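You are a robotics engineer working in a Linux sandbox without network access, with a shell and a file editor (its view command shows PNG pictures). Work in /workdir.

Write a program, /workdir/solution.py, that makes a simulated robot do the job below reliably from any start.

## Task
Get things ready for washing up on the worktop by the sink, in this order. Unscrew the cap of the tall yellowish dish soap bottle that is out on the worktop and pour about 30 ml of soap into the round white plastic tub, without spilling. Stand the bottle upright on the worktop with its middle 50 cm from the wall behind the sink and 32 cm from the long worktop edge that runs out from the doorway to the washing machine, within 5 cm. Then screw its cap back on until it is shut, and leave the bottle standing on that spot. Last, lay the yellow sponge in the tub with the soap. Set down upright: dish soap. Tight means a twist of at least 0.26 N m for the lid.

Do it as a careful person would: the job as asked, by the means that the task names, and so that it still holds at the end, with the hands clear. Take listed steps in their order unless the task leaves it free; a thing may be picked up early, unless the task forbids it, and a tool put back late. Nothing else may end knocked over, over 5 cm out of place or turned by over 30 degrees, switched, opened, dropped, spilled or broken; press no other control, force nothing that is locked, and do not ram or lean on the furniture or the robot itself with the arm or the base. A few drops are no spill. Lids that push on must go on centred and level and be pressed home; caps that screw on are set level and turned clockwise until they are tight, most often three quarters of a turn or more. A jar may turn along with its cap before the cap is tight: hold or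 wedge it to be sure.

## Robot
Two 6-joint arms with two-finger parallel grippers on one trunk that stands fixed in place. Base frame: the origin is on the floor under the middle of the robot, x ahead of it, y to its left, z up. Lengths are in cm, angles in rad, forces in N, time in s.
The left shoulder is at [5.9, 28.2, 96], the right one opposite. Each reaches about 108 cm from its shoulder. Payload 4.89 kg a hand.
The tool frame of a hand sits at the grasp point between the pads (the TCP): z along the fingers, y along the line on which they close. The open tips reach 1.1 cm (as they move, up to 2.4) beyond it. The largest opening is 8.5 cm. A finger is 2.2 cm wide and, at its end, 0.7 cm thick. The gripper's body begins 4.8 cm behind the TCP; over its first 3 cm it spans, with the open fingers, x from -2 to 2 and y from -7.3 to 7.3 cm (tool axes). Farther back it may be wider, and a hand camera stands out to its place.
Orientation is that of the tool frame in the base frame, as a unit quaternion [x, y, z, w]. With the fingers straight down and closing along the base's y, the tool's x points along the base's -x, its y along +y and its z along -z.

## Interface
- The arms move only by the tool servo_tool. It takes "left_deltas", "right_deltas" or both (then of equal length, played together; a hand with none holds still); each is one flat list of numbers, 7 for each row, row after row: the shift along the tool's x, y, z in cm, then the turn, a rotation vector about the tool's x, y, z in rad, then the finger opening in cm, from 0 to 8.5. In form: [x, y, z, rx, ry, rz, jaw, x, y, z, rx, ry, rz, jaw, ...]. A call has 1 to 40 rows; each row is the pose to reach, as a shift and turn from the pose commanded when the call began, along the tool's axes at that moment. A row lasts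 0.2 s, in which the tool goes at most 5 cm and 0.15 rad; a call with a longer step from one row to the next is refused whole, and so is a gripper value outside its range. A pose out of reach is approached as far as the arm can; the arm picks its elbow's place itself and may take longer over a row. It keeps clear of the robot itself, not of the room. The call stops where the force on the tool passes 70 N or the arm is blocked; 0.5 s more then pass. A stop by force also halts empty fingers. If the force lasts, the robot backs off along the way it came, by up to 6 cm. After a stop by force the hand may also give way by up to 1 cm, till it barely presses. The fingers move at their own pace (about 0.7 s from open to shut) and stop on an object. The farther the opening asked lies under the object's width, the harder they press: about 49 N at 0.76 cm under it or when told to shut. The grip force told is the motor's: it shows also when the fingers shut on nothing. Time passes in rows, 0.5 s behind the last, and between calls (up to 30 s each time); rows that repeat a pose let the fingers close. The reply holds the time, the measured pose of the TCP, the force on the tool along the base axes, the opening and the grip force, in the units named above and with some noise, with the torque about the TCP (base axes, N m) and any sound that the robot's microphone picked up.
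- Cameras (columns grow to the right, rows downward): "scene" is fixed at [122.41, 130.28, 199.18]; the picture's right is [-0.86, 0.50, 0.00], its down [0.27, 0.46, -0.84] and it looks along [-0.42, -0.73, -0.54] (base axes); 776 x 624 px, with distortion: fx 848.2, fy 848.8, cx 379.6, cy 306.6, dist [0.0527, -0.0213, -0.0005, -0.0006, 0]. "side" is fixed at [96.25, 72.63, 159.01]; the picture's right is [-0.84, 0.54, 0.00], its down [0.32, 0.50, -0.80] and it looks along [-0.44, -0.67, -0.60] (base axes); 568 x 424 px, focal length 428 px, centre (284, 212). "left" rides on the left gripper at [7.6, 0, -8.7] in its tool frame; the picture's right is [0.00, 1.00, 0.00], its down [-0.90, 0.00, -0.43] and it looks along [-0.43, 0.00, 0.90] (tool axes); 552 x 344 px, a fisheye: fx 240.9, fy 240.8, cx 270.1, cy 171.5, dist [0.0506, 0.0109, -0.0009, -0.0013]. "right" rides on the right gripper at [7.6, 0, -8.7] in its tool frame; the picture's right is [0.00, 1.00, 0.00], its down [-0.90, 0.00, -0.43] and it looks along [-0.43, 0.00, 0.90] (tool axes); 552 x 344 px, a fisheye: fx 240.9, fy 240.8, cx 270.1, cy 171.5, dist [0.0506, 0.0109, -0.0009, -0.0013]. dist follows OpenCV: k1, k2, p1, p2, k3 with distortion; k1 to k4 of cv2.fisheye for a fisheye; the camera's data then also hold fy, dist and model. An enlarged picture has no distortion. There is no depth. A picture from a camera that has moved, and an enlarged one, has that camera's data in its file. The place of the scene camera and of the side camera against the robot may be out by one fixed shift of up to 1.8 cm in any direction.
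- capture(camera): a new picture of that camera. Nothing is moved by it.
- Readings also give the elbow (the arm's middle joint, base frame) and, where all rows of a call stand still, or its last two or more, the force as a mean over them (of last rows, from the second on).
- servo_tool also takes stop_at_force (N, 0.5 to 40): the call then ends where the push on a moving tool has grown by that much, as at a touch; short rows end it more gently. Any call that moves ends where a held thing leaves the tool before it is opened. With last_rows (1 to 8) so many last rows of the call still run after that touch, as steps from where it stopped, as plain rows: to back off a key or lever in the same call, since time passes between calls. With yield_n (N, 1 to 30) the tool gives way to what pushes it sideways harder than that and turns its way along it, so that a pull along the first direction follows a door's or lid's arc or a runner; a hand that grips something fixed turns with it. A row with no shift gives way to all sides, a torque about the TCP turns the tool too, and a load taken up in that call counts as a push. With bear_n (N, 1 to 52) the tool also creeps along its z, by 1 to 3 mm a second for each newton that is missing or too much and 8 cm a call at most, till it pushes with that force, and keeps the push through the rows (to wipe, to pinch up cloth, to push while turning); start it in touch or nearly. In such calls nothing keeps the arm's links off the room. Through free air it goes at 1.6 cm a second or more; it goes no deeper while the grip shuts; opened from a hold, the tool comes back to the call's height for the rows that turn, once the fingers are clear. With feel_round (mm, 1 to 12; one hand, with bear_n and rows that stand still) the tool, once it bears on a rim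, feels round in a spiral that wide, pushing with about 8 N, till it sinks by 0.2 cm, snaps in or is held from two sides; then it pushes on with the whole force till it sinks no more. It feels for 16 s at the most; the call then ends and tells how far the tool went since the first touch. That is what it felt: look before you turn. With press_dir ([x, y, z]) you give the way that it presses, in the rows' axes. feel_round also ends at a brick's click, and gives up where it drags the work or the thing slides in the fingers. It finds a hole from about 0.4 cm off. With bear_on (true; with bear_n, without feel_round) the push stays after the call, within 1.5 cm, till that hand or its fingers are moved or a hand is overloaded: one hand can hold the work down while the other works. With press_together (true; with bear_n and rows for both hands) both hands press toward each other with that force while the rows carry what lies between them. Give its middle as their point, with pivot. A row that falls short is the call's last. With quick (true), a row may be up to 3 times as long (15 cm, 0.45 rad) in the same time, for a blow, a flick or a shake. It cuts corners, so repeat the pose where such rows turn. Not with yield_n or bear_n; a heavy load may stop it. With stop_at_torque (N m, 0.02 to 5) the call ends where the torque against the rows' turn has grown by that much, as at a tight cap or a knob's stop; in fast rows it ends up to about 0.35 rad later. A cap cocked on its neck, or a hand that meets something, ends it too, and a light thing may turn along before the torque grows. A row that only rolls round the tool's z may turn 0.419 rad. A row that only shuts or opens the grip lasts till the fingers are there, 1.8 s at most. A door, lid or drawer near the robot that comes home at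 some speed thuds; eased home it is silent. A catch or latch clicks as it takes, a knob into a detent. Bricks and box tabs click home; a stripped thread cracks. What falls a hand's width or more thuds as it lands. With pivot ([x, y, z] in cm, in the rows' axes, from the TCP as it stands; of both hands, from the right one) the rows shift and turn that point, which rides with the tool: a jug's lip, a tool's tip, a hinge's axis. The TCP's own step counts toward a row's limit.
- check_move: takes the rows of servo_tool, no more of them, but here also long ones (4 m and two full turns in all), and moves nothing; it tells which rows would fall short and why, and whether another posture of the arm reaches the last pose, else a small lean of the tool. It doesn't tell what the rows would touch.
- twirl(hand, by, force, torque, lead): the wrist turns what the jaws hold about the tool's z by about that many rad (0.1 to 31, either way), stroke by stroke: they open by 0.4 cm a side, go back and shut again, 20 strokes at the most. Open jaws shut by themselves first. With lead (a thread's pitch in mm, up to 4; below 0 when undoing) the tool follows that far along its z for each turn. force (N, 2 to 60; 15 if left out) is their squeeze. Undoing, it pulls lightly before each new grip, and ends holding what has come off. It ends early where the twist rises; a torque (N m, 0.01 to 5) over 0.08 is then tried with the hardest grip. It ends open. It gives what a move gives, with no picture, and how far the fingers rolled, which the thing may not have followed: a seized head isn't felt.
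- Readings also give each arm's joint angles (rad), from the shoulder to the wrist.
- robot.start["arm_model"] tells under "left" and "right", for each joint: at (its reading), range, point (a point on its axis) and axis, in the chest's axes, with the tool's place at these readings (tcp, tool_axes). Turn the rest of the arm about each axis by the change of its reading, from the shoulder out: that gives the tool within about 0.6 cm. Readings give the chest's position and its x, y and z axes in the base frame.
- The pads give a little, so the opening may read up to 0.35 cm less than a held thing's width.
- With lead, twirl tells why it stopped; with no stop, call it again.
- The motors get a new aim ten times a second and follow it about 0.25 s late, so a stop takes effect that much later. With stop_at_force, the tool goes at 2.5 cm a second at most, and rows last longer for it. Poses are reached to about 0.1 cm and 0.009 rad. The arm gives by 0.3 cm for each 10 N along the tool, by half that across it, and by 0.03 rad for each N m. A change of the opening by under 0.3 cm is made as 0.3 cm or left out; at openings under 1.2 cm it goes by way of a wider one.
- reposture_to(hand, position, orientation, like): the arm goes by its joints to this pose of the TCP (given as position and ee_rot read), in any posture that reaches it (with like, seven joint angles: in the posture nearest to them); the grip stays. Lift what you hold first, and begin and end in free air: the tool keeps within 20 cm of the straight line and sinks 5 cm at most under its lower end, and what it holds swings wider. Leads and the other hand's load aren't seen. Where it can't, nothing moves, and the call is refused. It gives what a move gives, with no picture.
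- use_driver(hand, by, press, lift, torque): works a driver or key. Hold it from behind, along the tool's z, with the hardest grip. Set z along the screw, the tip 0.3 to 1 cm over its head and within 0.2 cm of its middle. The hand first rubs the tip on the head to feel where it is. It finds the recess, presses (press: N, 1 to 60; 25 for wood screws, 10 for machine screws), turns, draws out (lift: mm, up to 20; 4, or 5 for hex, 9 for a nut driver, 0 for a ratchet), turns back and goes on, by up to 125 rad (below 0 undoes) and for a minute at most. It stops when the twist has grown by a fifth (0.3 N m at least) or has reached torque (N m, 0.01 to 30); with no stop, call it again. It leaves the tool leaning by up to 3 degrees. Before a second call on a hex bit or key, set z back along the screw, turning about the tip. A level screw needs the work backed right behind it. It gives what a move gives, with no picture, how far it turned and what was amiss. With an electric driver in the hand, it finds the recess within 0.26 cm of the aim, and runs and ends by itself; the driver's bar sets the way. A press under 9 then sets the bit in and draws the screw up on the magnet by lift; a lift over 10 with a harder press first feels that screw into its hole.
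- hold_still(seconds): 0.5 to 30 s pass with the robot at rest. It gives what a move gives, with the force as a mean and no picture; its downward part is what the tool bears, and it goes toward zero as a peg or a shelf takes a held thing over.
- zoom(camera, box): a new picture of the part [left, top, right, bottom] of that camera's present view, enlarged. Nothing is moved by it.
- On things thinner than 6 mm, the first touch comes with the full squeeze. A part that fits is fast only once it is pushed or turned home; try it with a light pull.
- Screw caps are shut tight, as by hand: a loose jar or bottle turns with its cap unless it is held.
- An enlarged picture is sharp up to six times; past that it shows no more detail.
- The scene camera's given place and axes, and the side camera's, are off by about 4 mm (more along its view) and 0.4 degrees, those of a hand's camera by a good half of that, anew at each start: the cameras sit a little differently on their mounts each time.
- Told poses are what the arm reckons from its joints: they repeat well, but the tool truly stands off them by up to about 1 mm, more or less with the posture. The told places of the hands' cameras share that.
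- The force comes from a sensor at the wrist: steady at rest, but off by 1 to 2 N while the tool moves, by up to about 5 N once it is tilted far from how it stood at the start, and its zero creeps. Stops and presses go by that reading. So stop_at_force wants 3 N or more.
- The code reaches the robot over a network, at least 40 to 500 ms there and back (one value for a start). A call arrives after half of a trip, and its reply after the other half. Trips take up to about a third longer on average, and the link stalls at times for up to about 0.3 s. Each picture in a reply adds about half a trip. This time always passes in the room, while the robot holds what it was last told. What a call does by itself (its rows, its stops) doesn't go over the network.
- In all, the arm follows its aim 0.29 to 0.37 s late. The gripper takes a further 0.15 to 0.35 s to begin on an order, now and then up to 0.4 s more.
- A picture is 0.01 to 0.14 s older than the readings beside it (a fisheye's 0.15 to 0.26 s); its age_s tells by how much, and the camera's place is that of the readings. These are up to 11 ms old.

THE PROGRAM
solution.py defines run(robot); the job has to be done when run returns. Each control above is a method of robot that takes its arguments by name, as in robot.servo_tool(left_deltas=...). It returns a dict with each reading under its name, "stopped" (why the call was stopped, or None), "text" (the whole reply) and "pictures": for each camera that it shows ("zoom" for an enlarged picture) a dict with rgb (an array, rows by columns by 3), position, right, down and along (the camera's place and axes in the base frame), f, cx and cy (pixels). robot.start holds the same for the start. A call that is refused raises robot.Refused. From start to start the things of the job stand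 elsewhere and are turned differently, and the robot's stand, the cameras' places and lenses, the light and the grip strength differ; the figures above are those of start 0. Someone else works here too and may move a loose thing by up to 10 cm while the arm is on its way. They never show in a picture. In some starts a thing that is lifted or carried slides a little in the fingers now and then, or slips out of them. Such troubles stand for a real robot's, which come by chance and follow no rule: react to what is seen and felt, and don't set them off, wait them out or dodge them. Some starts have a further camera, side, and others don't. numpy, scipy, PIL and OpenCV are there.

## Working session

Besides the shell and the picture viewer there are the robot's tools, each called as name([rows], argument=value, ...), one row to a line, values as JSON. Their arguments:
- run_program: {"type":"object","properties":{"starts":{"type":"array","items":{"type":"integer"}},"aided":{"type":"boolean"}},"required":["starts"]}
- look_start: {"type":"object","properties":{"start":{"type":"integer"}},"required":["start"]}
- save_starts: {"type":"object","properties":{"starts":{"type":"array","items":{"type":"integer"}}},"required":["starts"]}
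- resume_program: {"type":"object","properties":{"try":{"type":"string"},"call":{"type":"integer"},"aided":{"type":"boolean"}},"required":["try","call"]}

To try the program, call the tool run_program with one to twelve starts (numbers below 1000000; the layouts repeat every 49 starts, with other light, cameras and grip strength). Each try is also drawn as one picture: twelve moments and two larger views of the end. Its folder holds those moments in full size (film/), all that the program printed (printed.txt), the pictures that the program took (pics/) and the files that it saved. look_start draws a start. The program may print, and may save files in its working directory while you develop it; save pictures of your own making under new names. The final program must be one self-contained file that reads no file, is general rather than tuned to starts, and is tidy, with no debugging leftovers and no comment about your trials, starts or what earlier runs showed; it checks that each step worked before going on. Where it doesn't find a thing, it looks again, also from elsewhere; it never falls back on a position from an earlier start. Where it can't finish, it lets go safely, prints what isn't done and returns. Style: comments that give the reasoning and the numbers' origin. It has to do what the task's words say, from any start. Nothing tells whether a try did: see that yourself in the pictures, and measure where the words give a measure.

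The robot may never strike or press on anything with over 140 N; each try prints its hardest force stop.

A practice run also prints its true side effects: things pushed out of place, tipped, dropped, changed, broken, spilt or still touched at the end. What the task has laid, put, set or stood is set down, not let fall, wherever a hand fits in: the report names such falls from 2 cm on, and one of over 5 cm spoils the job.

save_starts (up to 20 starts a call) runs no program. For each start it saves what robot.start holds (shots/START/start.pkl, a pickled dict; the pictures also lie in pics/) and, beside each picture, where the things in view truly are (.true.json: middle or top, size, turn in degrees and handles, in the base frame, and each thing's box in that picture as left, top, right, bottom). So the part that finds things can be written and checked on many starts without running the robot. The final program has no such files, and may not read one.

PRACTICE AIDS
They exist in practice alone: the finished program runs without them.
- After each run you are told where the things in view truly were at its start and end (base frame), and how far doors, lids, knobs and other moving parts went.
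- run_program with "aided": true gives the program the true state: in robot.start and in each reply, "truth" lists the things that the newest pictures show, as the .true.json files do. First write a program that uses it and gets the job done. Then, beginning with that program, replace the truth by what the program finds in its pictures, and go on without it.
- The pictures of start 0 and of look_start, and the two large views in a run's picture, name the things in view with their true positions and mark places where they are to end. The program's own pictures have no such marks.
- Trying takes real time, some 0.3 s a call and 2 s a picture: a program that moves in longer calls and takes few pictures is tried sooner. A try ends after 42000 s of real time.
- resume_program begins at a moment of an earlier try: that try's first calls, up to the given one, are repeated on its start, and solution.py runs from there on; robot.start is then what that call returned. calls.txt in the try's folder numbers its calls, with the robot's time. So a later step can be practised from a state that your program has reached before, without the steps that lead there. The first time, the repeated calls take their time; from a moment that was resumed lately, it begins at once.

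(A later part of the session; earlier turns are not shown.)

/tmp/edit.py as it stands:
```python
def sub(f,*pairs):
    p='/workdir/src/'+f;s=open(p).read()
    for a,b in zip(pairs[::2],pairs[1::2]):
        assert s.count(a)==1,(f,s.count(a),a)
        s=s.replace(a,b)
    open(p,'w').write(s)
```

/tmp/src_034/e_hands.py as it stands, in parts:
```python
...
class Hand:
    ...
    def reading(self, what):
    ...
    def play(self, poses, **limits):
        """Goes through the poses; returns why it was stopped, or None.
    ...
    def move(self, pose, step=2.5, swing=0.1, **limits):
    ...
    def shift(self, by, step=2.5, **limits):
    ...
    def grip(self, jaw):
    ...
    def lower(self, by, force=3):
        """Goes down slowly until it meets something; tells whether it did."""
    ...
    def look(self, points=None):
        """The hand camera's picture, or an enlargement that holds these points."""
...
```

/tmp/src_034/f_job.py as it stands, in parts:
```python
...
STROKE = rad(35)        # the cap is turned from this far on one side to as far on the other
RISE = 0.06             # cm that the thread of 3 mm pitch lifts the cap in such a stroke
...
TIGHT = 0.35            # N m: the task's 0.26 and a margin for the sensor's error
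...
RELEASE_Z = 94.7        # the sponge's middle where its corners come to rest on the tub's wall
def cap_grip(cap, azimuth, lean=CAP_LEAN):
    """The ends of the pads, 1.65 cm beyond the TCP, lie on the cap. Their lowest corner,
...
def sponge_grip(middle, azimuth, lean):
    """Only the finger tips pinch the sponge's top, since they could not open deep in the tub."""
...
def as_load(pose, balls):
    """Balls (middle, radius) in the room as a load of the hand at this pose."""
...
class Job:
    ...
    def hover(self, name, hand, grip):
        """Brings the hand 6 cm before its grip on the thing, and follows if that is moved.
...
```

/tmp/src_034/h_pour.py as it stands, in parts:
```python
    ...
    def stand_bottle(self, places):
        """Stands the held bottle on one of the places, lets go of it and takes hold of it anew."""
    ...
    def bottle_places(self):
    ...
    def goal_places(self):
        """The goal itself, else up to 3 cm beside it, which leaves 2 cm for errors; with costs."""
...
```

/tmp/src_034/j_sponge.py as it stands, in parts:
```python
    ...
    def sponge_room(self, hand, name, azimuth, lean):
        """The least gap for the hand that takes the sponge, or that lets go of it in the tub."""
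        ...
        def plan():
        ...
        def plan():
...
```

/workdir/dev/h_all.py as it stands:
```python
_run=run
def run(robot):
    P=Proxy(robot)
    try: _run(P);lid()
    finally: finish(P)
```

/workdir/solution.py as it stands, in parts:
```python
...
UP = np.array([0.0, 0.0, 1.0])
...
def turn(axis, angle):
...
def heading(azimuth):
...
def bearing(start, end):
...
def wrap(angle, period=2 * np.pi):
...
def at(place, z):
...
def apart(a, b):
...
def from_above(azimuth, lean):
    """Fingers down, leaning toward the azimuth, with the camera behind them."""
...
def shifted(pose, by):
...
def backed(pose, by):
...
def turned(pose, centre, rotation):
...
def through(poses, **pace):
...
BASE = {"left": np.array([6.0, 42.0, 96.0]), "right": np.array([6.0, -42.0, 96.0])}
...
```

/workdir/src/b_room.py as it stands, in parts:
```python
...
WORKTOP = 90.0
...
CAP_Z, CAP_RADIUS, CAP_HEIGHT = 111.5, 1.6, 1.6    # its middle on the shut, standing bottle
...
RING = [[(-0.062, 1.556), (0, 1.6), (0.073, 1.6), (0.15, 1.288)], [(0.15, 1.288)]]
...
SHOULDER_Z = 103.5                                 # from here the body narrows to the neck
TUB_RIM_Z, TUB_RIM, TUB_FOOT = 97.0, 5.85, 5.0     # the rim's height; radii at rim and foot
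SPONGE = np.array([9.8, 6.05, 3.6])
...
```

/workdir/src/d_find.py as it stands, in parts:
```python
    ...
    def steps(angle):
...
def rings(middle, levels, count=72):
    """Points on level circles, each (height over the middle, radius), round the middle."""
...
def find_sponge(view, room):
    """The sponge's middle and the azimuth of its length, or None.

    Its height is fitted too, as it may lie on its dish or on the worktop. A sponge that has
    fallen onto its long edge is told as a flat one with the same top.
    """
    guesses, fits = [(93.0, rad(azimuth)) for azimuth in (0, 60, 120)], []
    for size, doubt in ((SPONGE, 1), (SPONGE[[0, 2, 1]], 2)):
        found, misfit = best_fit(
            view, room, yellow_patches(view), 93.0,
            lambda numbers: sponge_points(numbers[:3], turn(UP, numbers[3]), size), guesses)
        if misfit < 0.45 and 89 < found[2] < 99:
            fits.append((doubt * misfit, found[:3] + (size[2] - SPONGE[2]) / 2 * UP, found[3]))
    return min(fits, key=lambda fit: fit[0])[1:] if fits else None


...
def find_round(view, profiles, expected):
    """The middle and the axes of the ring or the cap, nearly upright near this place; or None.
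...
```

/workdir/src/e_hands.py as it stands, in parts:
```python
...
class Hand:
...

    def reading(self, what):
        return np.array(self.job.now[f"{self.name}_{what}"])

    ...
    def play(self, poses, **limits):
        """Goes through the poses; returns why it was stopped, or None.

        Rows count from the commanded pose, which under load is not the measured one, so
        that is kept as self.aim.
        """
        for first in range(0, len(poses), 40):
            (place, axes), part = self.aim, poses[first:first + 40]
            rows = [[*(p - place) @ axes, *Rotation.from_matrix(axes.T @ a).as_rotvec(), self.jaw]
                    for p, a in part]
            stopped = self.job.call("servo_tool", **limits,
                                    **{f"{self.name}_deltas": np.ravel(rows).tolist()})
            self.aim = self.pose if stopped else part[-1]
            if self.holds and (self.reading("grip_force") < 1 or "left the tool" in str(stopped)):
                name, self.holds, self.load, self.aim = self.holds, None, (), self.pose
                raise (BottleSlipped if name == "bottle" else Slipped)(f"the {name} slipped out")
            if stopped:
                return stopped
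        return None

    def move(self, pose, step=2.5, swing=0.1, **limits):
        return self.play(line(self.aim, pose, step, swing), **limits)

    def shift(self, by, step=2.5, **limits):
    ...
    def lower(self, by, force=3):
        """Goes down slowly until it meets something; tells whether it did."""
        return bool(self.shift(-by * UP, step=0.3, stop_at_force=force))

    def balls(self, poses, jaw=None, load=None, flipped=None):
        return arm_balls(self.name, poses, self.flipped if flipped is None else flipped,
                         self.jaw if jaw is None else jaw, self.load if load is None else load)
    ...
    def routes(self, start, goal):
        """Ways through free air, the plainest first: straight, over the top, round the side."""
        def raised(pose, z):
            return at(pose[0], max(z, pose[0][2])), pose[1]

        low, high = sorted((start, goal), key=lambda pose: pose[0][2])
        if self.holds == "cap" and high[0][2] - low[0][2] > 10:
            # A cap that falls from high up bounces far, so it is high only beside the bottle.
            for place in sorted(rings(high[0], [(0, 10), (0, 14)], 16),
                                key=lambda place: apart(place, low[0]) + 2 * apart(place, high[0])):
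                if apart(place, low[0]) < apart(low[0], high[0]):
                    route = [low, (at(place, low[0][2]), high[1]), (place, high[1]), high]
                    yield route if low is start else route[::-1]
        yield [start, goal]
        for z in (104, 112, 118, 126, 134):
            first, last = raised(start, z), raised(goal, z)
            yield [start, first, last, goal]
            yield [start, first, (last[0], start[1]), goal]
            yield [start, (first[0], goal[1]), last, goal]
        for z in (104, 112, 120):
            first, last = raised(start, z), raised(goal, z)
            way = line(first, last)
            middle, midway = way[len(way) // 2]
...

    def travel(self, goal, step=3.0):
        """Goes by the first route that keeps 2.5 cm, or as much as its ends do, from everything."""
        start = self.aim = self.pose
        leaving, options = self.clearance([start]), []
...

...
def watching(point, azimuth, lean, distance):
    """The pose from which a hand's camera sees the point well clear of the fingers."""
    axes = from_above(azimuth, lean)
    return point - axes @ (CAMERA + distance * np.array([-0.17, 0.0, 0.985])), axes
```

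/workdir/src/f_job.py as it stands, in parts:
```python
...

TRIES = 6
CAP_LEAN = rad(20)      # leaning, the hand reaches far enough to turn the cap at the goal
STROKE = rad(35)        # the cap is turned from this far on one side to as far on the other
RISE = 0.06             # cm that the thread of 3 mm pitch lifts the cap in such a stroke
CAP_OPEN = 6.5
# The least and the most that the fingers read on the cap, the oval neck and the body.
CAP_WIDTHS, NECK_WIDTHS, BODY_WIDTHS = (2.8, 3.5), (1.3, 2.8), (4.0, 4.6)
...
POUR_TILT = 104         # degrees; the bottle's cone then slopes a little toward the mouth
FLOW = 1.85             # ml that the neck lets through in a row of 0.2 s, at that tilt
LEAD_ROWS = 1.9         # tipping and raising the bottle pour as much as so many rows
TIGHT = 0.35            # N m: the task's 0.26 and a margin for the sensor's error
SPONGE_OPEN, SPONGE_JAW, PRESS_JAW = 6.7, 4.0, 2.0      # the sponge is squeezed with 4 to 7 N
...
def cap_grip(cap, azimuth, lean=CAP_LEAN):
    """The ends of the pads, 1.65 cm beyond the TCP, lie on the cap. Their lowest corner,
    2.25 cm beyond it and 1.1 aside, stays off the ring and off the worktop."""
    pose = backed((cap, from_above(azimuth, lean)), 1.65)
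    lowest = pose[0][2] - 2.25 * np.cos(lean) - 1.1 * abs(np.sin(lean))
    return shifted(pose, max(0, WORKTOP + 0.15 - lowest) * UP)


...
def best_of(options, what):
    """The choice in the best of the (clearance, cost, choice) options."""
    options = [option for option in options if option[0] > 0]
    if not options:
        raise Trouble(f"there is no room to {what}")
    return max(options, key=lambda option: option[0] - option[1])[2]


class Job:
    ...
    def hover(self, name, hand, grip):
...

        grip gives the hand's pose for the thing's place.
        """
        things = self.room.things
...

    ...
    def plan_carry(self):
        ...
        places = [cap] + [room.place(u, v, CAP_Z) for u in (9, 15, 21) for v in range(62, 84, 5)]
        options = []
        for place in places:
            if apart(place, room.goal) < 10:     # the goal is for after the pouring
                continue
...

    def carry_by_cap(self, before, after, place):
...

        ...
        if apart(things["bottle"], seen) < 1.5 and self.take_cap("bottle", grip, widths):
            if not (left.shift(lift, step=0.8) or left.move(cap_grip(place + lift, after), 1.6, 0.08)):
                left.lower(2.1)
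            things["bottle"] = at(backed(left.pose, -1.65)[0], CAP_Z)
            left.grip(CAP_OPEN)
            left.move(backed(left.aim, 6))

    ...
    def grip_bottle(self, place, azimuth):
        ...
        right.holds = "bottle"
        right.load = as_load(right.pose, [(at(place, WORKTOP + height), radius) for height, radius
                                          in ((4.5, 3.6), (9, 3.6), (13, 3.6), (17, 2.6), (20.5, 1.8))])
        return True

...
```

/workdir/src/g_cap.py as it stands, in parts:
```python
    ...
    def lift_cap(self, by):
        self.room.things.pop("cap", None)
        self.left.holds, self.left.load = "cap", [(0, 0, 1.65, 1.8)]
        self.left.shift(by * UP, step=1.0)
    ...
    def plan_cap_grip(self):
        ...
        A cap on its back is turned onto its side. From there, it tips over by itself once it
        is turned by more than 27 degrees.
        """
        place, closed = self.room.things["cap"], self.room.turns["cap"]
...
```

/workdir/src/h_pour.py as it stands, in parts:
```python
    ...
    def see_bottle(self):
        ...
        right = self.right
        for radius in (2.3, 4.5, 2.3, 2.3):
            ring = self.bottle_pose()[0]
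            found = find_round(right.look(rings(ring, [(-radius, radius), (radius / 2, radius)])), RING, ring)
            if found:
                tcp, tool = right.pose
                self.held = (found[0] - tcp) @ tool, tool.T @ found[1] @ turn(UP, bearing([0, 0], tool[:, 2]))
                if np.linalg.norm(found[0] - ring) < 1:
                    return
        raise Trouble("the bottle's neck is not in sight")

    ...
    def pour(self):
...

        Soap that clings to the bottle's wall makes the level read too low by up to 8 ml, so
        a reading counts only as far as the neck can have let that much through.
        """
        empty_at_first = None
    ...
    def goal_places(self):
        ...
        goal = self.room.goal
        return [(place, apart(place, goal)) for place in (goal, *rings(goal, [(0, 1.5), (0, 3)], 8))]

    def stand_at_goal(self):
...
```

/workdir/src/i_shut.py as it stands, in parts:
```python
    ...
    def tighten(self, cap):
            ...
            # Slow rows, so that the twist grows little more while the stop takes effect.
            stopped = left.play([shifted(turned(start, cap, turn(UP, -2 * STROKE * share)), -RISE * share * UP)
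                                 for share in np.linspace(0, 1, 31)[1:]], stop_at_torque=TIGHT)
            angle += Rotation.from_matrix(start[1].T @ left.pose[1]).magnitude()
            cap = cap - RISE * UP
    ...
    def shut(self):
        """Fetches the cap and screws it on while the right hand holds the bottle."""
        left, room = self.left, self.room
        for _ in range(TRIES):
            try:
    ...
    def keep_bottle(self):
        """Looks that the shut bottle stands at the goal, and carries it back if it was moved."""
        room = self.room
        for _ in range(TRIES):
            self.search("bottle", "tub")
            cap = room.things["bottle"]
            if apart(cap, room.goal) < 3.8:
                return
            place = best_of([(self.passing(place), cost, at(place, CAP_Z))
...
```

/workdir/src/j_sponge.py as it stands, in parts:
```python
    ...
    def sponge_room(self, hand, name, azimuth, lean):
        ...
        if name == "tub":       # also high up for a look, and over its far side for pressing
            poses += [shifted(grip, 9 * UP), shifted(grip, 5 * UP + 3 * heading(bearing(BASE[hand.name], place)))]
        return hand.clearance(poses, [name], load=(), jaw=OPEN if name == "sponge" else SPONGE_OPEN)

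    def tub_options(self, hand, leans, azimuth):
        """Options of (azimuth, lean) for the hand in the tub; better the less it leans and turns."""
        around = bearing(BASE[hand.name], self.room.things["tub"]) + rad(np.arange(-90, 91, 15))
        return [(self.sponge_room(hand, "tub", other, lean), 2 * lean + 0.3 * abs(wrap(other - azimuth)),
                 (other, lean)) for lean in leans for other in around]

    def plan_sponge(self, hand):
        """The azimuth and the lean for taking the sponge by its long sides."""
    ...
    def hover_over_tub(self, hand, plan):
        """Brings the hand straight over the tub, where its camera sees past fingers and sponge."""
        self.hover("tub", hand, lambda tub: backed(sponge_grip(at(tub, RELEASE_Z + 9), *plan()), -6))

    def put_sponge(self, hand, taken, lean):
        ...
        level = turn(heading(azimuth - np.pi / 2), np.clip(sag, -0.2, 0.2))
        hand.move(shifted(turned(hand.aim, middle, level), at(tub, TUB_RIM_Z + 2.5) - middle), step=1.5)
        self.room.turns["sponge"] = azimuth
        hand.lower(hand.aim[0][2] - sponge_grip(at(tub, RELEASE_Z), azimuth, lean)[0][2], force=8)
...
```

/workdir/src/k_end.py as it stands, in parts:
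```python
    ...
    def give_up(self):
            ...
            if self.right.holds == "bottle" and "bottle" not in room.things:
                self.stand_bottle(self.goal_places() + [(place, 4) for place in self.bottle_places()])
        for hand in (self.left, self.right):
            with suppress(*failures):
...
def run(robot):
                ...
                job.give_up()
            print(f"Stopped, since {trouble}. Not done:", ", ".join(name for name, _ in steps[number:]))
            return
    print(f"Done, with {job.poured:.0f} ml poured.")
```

View /workdir/start0/pics/000_scene.png

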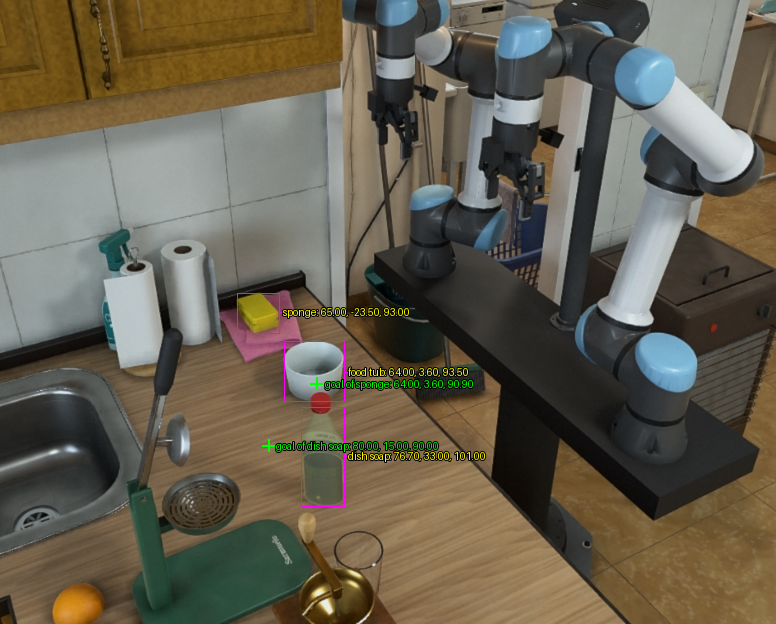

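```bash
cd /workdir; cat > /tmp/e2.py <<'E'
import sys; sys.path.insert(0,'/tmp')
from edit import sub
sub('d_find.py',
'''    Its height is fitted too, as it may lie on its dish or on the worktop. A sponge that has
    fallen onto its long edge is told as a flat one with the same top.
''','''    Its height is fitted too, as it may lie on the folded cloth or on the worktop. A sponge
    that has fallen onto its long edge is told as a flat one with the same top.
''')
sub('e_hands.py',
'''        for first in range(0, len(poses), 40):
''','''        for first in range(0, len(poses), 40):      # the most rows that a call takes
''',
'''    def reading(self, what):''','''    def reading(self, what):''',
'''    def move(self, pose, step=2.5, swing=0.1, **limits):
''','''    def move(self, pose, step=2.5, swing=0.1, **limits):
        """Goes straight there, at half the pace that a row allows."""
''',
'''        """Goes down slowly until it meets something; tells whether it did."""
''','''        """Goes down slowly until it meets something; tells whether it did.

        3 N is the least that the wrist's sensor tells from its own error.
        """
''',
'''        for z in (104, 112, 118, 126, 134):
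''','''        for z in (104, 112, 118, 126, 134):         # from over the tub to over the paper rolls
''',
'''        """Goes by the first route that keeps 2.5 cm, or as much as its ends do, from everything."""
''','''        """Goes by the first route that keeps 2.5 cm from all things, or as much as its ends do."""
''',
'''    """The pose from which a hand's camera sees the point well clear of the fingers."""
''','''    """The pose from which a hand's camera sees the point 10 degrees clear of the fingers."""
''')
sub('f_job.py',
'''TRIES = 6
''','''TRIES = 6
PADS = 1.65             # from the TCP to where the ends of the pads lie on the cap
''',
'''CAP_OPEN = 6.5
''','''CAP_OPEN = 6.5          # leaves 1.6 cm on either side of the cap
''',
'''FLOW = 1.85             # ml that the neck lets through in a row of 0.2 s, at that tilt
LEAD_ROWS = 1.9         # tipping and raising the bottle pour as much as so many rows
''','''# Measured by the level's fall; they size the dips, and the level then tells what was poured.
FLOW = 1.85             # ml that the neck lets through in a row of 0.2 s, at that tilt
LEAD_ROWS = 1.9         # tipping and raising the bottle pour as much as so many rows
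''',
'''    """The ends of the pads, 1.65 cm beyond the TCP, lie on the cap. Their lowest corner,
    2.25 cm beyond it and 1.1 aside, stays off the ring and off the worktop."""
    pose = backed((cap, from_above(azimuth, lean)), 1.65)
''','''    """Only the ends of the pads lie on the cap. Their lowest corner, 2.25 cm beyond the TCP
    and 1.1 aside, stays off the ring and off the worktop."""
    pose = backed((cap, from_above(azimuth, lean)), PADS)
''',
'''    """The choice in the best of the (clearance, cost, choice) options."""
''','''    """The choice in the best of the (clearance, cost, choice) options.

    A cost is the clearance in cm that would make up for a longer way or a more twisted hand.
    """
''',
'''        room = self.room
        for u, v, azimuth, lean, distance in ((22, 58, 0, 22, 56), (24, 35, -45, 30, 45),
''','''        room = self.room
        # First the whole work area, then its parts from nearer by and from other sides.
        for u, v, azimuth, lean, distance in ((22, 58, 0, 22, 56), (24, 35, -45, 30, 45),
''',
'''        grip gives the hand's pose for the thing's place.
''','''        grip gives the hand's pose for the thing's place. Up to 1.5 cm is made good on the way
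        down, since the open fingers leave that much room.
''',
'''            if not (left.shift(lift, step=0.8) or left.move(cap_grip(place + lift, after), 1.6, 0.08)):
                left.lower(2.1)
            things["bottle"] = at(backed(left.pose, -1.65)[0], CAP_Z)
''','''            stopped = (left.shift(lift, step=0.8)
                       or left.move(cap_grip(place + lift, after), step=1.6, swing=0.08))
            if not stopped:
                left.lower(2.1)
            things["bottle"] = at(backed(left.pose, -PADS)[0], CAP_Z)
''',
'''        right.load = as_load(right.pose, [(at(place, WORKTOP + height), radius) for height, radius
                                          in ((4.5, 3.6), (9, 3.6), (13, 3.6), (17, 2.6), (20.5, 1.8))])
''','''        right.load = as_load(right.pose, [(at(place, z), radius) for z, radius in BOTTLE_BALLS])
''')
sub('b_room.py',
'''TUB_RIM_Z, TUB_RIM,''','''BOTTLE_BALLS = [(94.5, 3.6), (99, 3.6), (103, 3.6), (107, 2.6), (110.5, 1.8)]   # height, radius
TUB_RIM_Z, TUB_RIM,''')
sub('g_cap.py',
'[(0, 0, 1.65, 1.8)]','[(0, 0, PADS, 1.8)]',
'''        options = []
        for place in (room.place(u, v, WORKTOP + 1) for u in range(10, 33, 4) for v in range(67, 100, 4)):
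''','''        places = [room.place(u, v, WORKTOP + 1) for u in range(10, 33, 4) for v in range(67, 99, 4)]
        options = []
        for place in places:
'''.replace('range(67, 99, 4)]','range(67, 100, 4)]').replace('''        places = [room.place(u, v, WORKTOP + 1) for u in range(10, 33, 4) for v in range(67, 100, 4)]
''','''        places = [room.place(u, v, WORKTOP + 1)
                  for u in range(10, 33, 4) for v in range(67, 100, 4)]
'''),
'''        is turned by more than 27 degrees.
''','''        is turned by more than 27 degrees, for it is half as high as it is wide.
''')
sub('h_pour.py',
'''            found = find_round(right.look(rings(ring, [(-radius, radius), (radius / 2, radius)])), RING, ring)
            if found:
                tcp, tool = right.pose
                self.held = (found[0] - tcp) @ tool, tool.T @ found[1] @ turn(UP, bearing([0, 0], tool[:, 2]))
                if np.linalg.norm(found[0] - ring) < 1:
                    return
''','''            view = right.look(rings(ring, [(-radius, radius), (radius / 2, radius)]))
            found = find_round(view, RING, ring)
            if found:
                (seen, neck), (tcp, tool) = found, right.pose
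                # The pads keep the body's long axis in line with the fingers.
                axes = neck @ turn(UP, bearing([0, 0], tool[:, 2]))
                self.held = (seen - tcp) @ tool, tool.T @ axes
                if np.linalg.norm(seen - ring) < 1:
                    return
''',
'''        for radius in (2.3, 4.5, 2.3, 2.3):
''','''        for radius in (2.3, 4.5, 2.3, 2.3):     # the wider look finds a ring that has moved far
''',
'''        Soap that clings to the bottle's wall makes the level read too low by up to 8 ml, so
        a reading counts only as far as the neck can have let that much through.
''','''        A rippled surface can read 0.4 cm too deep, which is 8 ml, so a reading counts only as
        far as the neck can have let that much through.
''',
'''        return [(place, apart(place, goal)) for place in (goal, *rings(goal, [(0, 1.5), (0, 3)], 8))]
''','''        places = [goal, *rings(goal, [(0, 1.5), (0, 3)], 8)]
        return [(place, apart(place, goal)) for place in places]
''')
sub('i_shut.py',
'''            stopped = left.play([shifted(turned(start, cap, turn(UP, -2 * STROKE * share)), -RISE * share * UP)
                                 for share in np.linspace(0, 1, 31)[1:]], stop_at_torque=TIGHT)
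''','''            rows = [shifted(turned(start, cap, turn(UP, -2 * STROKE * share)), -RISE * share * UP)
                    for share in np.linspace(0, 1, 31)[1:]]
            stopped = left.play(rows, stop_at_torque=TIGHT)
''',
'''            if apart(cap, room.goal) < 3.8:
''','''            if apart(cap, room.goal) < 3.8:     # the task's 5 cm, less the errors of the pictures
''')
sub('j_sponge.py',
'''            poses += [shifted(grip, 9 * UP), shifted(grip, 5 * UP + 3 * heading(bearing(BASE[hand.name], place)))]
''','''            away = heading(bearing(BASE[hand.name], place))
            poses += [shifted(grip, 9 * UP), shifted(grip, 5 * UP + 3 * away)]
''',
'''        """Options of (azimuth, lean) for the hand in the tub; better the less it leans and turns."""
''','''        """Options of (azimuth, lean) for the hand in the tub; leaning and turning cost."""
''',
'''        return [(self.sponge_room(hand, "tub", other, lean), 2 * lean + 0.3 * abs(wrap(other - azimuth)),
                 (other, lean)) for lean in leans for other in around]
''','''        return [(self.sponge_room(hand, "tub", other, lean),
                 2 * lean + 0.3 * abs(wrap(other - azimuth)), (other, lean))
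                for lean in leans for other in around]
''',
'''        self.hover("tub", hand, lambda tub: backed(sponge_grip(at(tub, RELEASE_Z + 9), *plan()), -6))
''','''        def grip(tub):
            return backed(sponge_grip(at(tub, RELEASE_Z + 9), *plan()), -6)

        self.hover("tub", hand, grip)
''',
'''        hand.move(shifted(turned(hand.aim, middle, level), at(tub, TUB_RIM_Z + 2.5) - middle), step=1.5)
''','''        over = shifted(turned(hand.aim, middle, level), at(tub, TUB_RIM_Z + 2.5) - middle)
        hand.move(over, step=1.5)
''')
sub('k_end.py',
'''                self.stand_bottle(self.goal_places() + [(place, 4) for place in self.bottle_places()])
''','''                elsewhere = [(place, 4) for place in self.bottle_places()]
                self.stand_bottle(self.goal_places() + elsewhere)
''',
'''            print(f"Stopped, since {trouble}. Not done:", ", ".join(name for name, _ in steps[number:]))
''','''            undone = ", ".join(name for name, _ in steps[number:])
            print(f"Stopped, since {trouble}. Not done: {undone}.")
''')
E
python3 /tmp/e2.py; awk 'length>100{print FILENAME":"FNR": "length}' src/*.py; python3 dev/make.py; cat > dev/unused.py <<'E'
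import ast,re,collections
s=open('/workdir/solution.py').read();t=ast.parse(s)
uses=collections.Counter([n.id for n in ast.walk(t) if isinstance(n,ast.Name) and isinstance(n.ctx,ast.Load)]+[n.attr for n in ast.walk(t) if isinstance(n,ast.Attribute) and isinstance(n.ctx,ast.Load)])
for n in ast.walk(t):
    if isinstance(n,(ast.FunctionDef,ast.ClassDef)) and not uses[n.name] and n.name not in('run','__init__'): print('def',n.name)
    if isinstance(n,ast.alias) and not uses[n.asname or n.name]: print('import',n.name)
    if isinstance(n,ast.Attribute) and isinstance(n.ctx,ast.Store) and not uses[n.attr]: print('attr',n.attr)
for n in t.body:
    if isinstance(n,ast.Assign):
        for m in ast.walk(n):
            if isinstance(m,ast.Name) and isinstance(m.ctx,ast.Store) and not uses[m.id]: print('const',m.id)
for f in ast.walk(t):
    if isinstance(f,ast.FunctionDef):
        L={n.id for n in ast.walk(f) if isinstance(n,ast.Name) and isinstance(n.ctx,ast.Load)}
        S={n.id for n in ast.walk(f) if isinstance(n,ast.Name) and isinstance(n.ctx,ast.Store)}|{a.arg for a in f.args.args}
        if S-L-{'_','self'}: print(f.name,S-L-{'_','self'})
E
python3 dev/unused.py; time bash dev/mk.sh | grep -cE "Trouble|Error"; tail -3 /tmp/m0.txt; cat dev/mock.py
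```

```text
shut {'left'}
0
34  [ 48. -35.] b [32. 50.] t [18.2 34.7] 1 -0.0 ['lay_sponge', 'pick_sponge'] 319 2.2 
36  [ 43. -40.] b [32. 50.] t [17.9 52.4] 0 -0.0 ['lay_sponge', 'pick_sponge'] 295 2.0 
38  [ 48. -35.] b [32. 50.] t [10.  46.8] 1 -0.0 ['lay_sponge', 'pick_sponge'] 317 2.3 
"""kinematic mock: runs the job's planning with true places, no pictures"""
import sys; sys.path.insert(0,'/workdir/dev')
import lib; from lib import *
import geo, traceback, time
def stack(): return [f.name for f in traceback.extract_stack() if 'lib_src' in f.filename and f.name not in('play','call','move','shift')]
class Mock:
    Refused=RuntimeError
    def __init__(s,i):
        s.start,s.th,s.o=geo.load(i);s.t=0
        s.P={h:(np.array(s.start[h+'_position']),Rotation.from_quat(s.start[h+'_ee_rot']).as_matrix()) for h in('left','right')}
        s.fl={'left':False,'right':False};s.w={'left':8.5,'right':8.5};s.gap=9;s.where=None;s.k=0;s.level=10.;s.notes=[]
    def rep(s,stopped=None):
        r={'stopped':stopped,'time':s.t}
        for h in s.P:
            j,ok,_=posture(h,[s.P[h]],s.fl[h])
            r.update({h+'_position':s.P[h][0],h+'_ee_rot':Rotation.from_matrix(s.P[h][1]).as_quat(),h+'_joint angles':np.insert(j[0],2,0),h+'_force':np.zeros(3),h+'_torque':np.zeros(3),h+'_grip_force':6,h+'_gripper_width':{2.04:3.15,3.24:4.22}.get(round(s.w[h],2),s.w[h])})
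        return r
    def servo_tool(s,left_deltas=None,right_deltas=None,**k):
        h='left' if left_deltas else 'right';rows=np.reshape(left_deltas or right_deltas,(-1,7));p,R=s.P[h]
        ps=[(p+R@r[:3],R@Rotation.from_rotvec(r[3:6]).as_matrix()) for r in rows]
        for a,b in zip([(p,R)]+ps,ps):
            assert np.linalg.norm(a[0]-b[0])<=5 and Rotation.from_matrix(a[1].T@b[1]).magnitude()<=.15,'step'
        st=stack();stop=None
        if 'lower' in st:
            fl={'set_down':GRIP_Z,'carry_by_cap':113.05,'seat_cap':113.3}.get(st[-2],ps[-1][0][2]+(.7 if 'put_cap_down' in st else -1))
            ps=[q for q in ps if q[0][2]>fl] or ps[:1];stop='touch'
        hand=getattr(s.job,h);b,ok=hand.balls(ps)
        assert ok.all(),'reach'
        g=Room(s.o,0).clearance(b)
        if g<s.gap and st[-2:]!=['put_cap_down','lower'] and not(g>-1.3 and ('take_cap' in st or 'cap' in st[-1] or 'put_cap_down' in st)): s.gap=g;s.where=st[:4]
        s.P[h]=ps[-1];s.w[h]=rows[-1,6];s.t+=.2*len(rows)+.8
        if 'stop_at_torque' in k:
            s.k+=1;stop='torque' if s.k>3 else None
        return s.rep(stop)
    def hold_still(s,seconds): s.t+=seconds;return s.rep()
    def reposture_to(s,hand,position,orientation,like):
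        s.P[hand]=(np.array(position),Rotation.from_quat(orientation).as_matrix());s.fl[hand]=like[5]<0;return s.rep()
def make(i,jit=0,seed=0):
    m=Mock(i);j=Job(m);m.job=j;rng=np.random.default_rng(seed*100+i)
    m.true={'bottle':at(m.th['dish soap']['centre'],CAP_Z),'tub':at(m.th['food tub']['centre'],97),'sponge':np.array(m.th['sponge']['centre'])}
    m.turns={'bottle':rad(m.th['dish soap']['yaw']),'sponge':rad(90),'tub':UP,'cap':UP};m.moved=''
    if jit:
        room=Room(m.o,0);m.turns['bottle']=rng.uniform(0,np.pi)
        for _ in range(1000):
            n=rng.choice(list(m.true));p=m.true[n]+heading(rng.uniform(0,7))*rng.uniform(3,jit);r={'bottle':3.7,'tub':6,'sponge':4.5}[n]
            if room.local(p)[0]>r and room.fixture_gaps(at(p,91)[None])[0]>r+.5 and all(apart(p,q)>13 for k,q in m.true.items() if k!=n): break
        m.true[n]=p;m.moved=n
    def note(name,view):
        j.room.things[name]=m.true[name].copy();j.room.turns[name]=m.turns[name];return True
    j.note=note;j.confirm=lambda n,h:note(n,None)
    lib.find_corner=lambda v:(m.o,0.)
    lib.find_round=lambda v,p,e:(e,np.eye(3))
    lib.find_soap=lambda *a:m.level
    class V:
        def on_level(s,p,z): return np.tile(j.room.things['tub'],(400,1))
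    lib.yellow_patches=lambda v:[0]
    lib.find_held_sponge=lambda *a:None
    for h in(j.left,j.right): h.look=lambda *a:V()
    def after(name,g):
        f=getattr(j,name)
        def w(*a):
            r=f(*a);g(r,*a);return r
        setattr(j,name,w)
    def cb(r,b,a,place): m.true['bottle']=at(place,CAP_Z);m.turns['bottle']+=a-b;m.carries+=1
    m.carries=0;after('carry_by_cap',cb)
    def dip(r,az,rows): m.level+=2*(rows+1.8)/20.7
    after('dip',dip)
    def sb(r,*a): m.true['bottle']=j.room.things['bottle']
    after('stand_bottle',sb)
    rel=j.left.release
    def release(jaw):
        if j.left.holds=='cap': m.true['cap']=at(backed(j.left.pose,-1.65)[0],90.8)
        rel(jaw)
    j.left.release=release
    return m,j
def whole(j):
    j.survey();j.unscrew();j.pour();j.stand_at_goal();j.shut();j.lay_sponge();j.finish()
if __name__=='__main__':
    a=list(map(int,sys.argv[1:]))
    for i in range(*a[:3]):
        m,j=make(i,*a[3:]);t=time.time()
        try:
            whole(j);e=''
        except Exception as x: e=repr(x)+str([f.name for f in traceback.extract_tb(x.__traceback__)][2:])
        print(i,m.moved,m.o[:2],'b',(m.true['bottle']-m.o)[:2],'t',(m.true['tub']-m.o)[:2],m.carries,round(m.gap,1),m.where,round(m.t),round(time.time()-t,1),e,flush=True)
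real	0m45.281s
user	1m24.750s
sys	0m0.255s
```

```bash
cd /workdir; python3 - <<'E'
import sys; sys.path.insert(0,'/tmp')
from edit import sub
sub('i_shut.py','''        """Fetches the cap and screws it on while the right hand holds the bottle."""
        left, room = self.left, self.room
''','''        """Fetches the cap and screws it on while the right hand holds the bottle."""
        room = self.room
''')
E
python3 dev/make.py; python3 dev/unused.py; python3 dev/make.py dev/h_log.py dev/h_all.py; python3 -c "import solution" && rm -f log.txt
```

```text
(no output)
```

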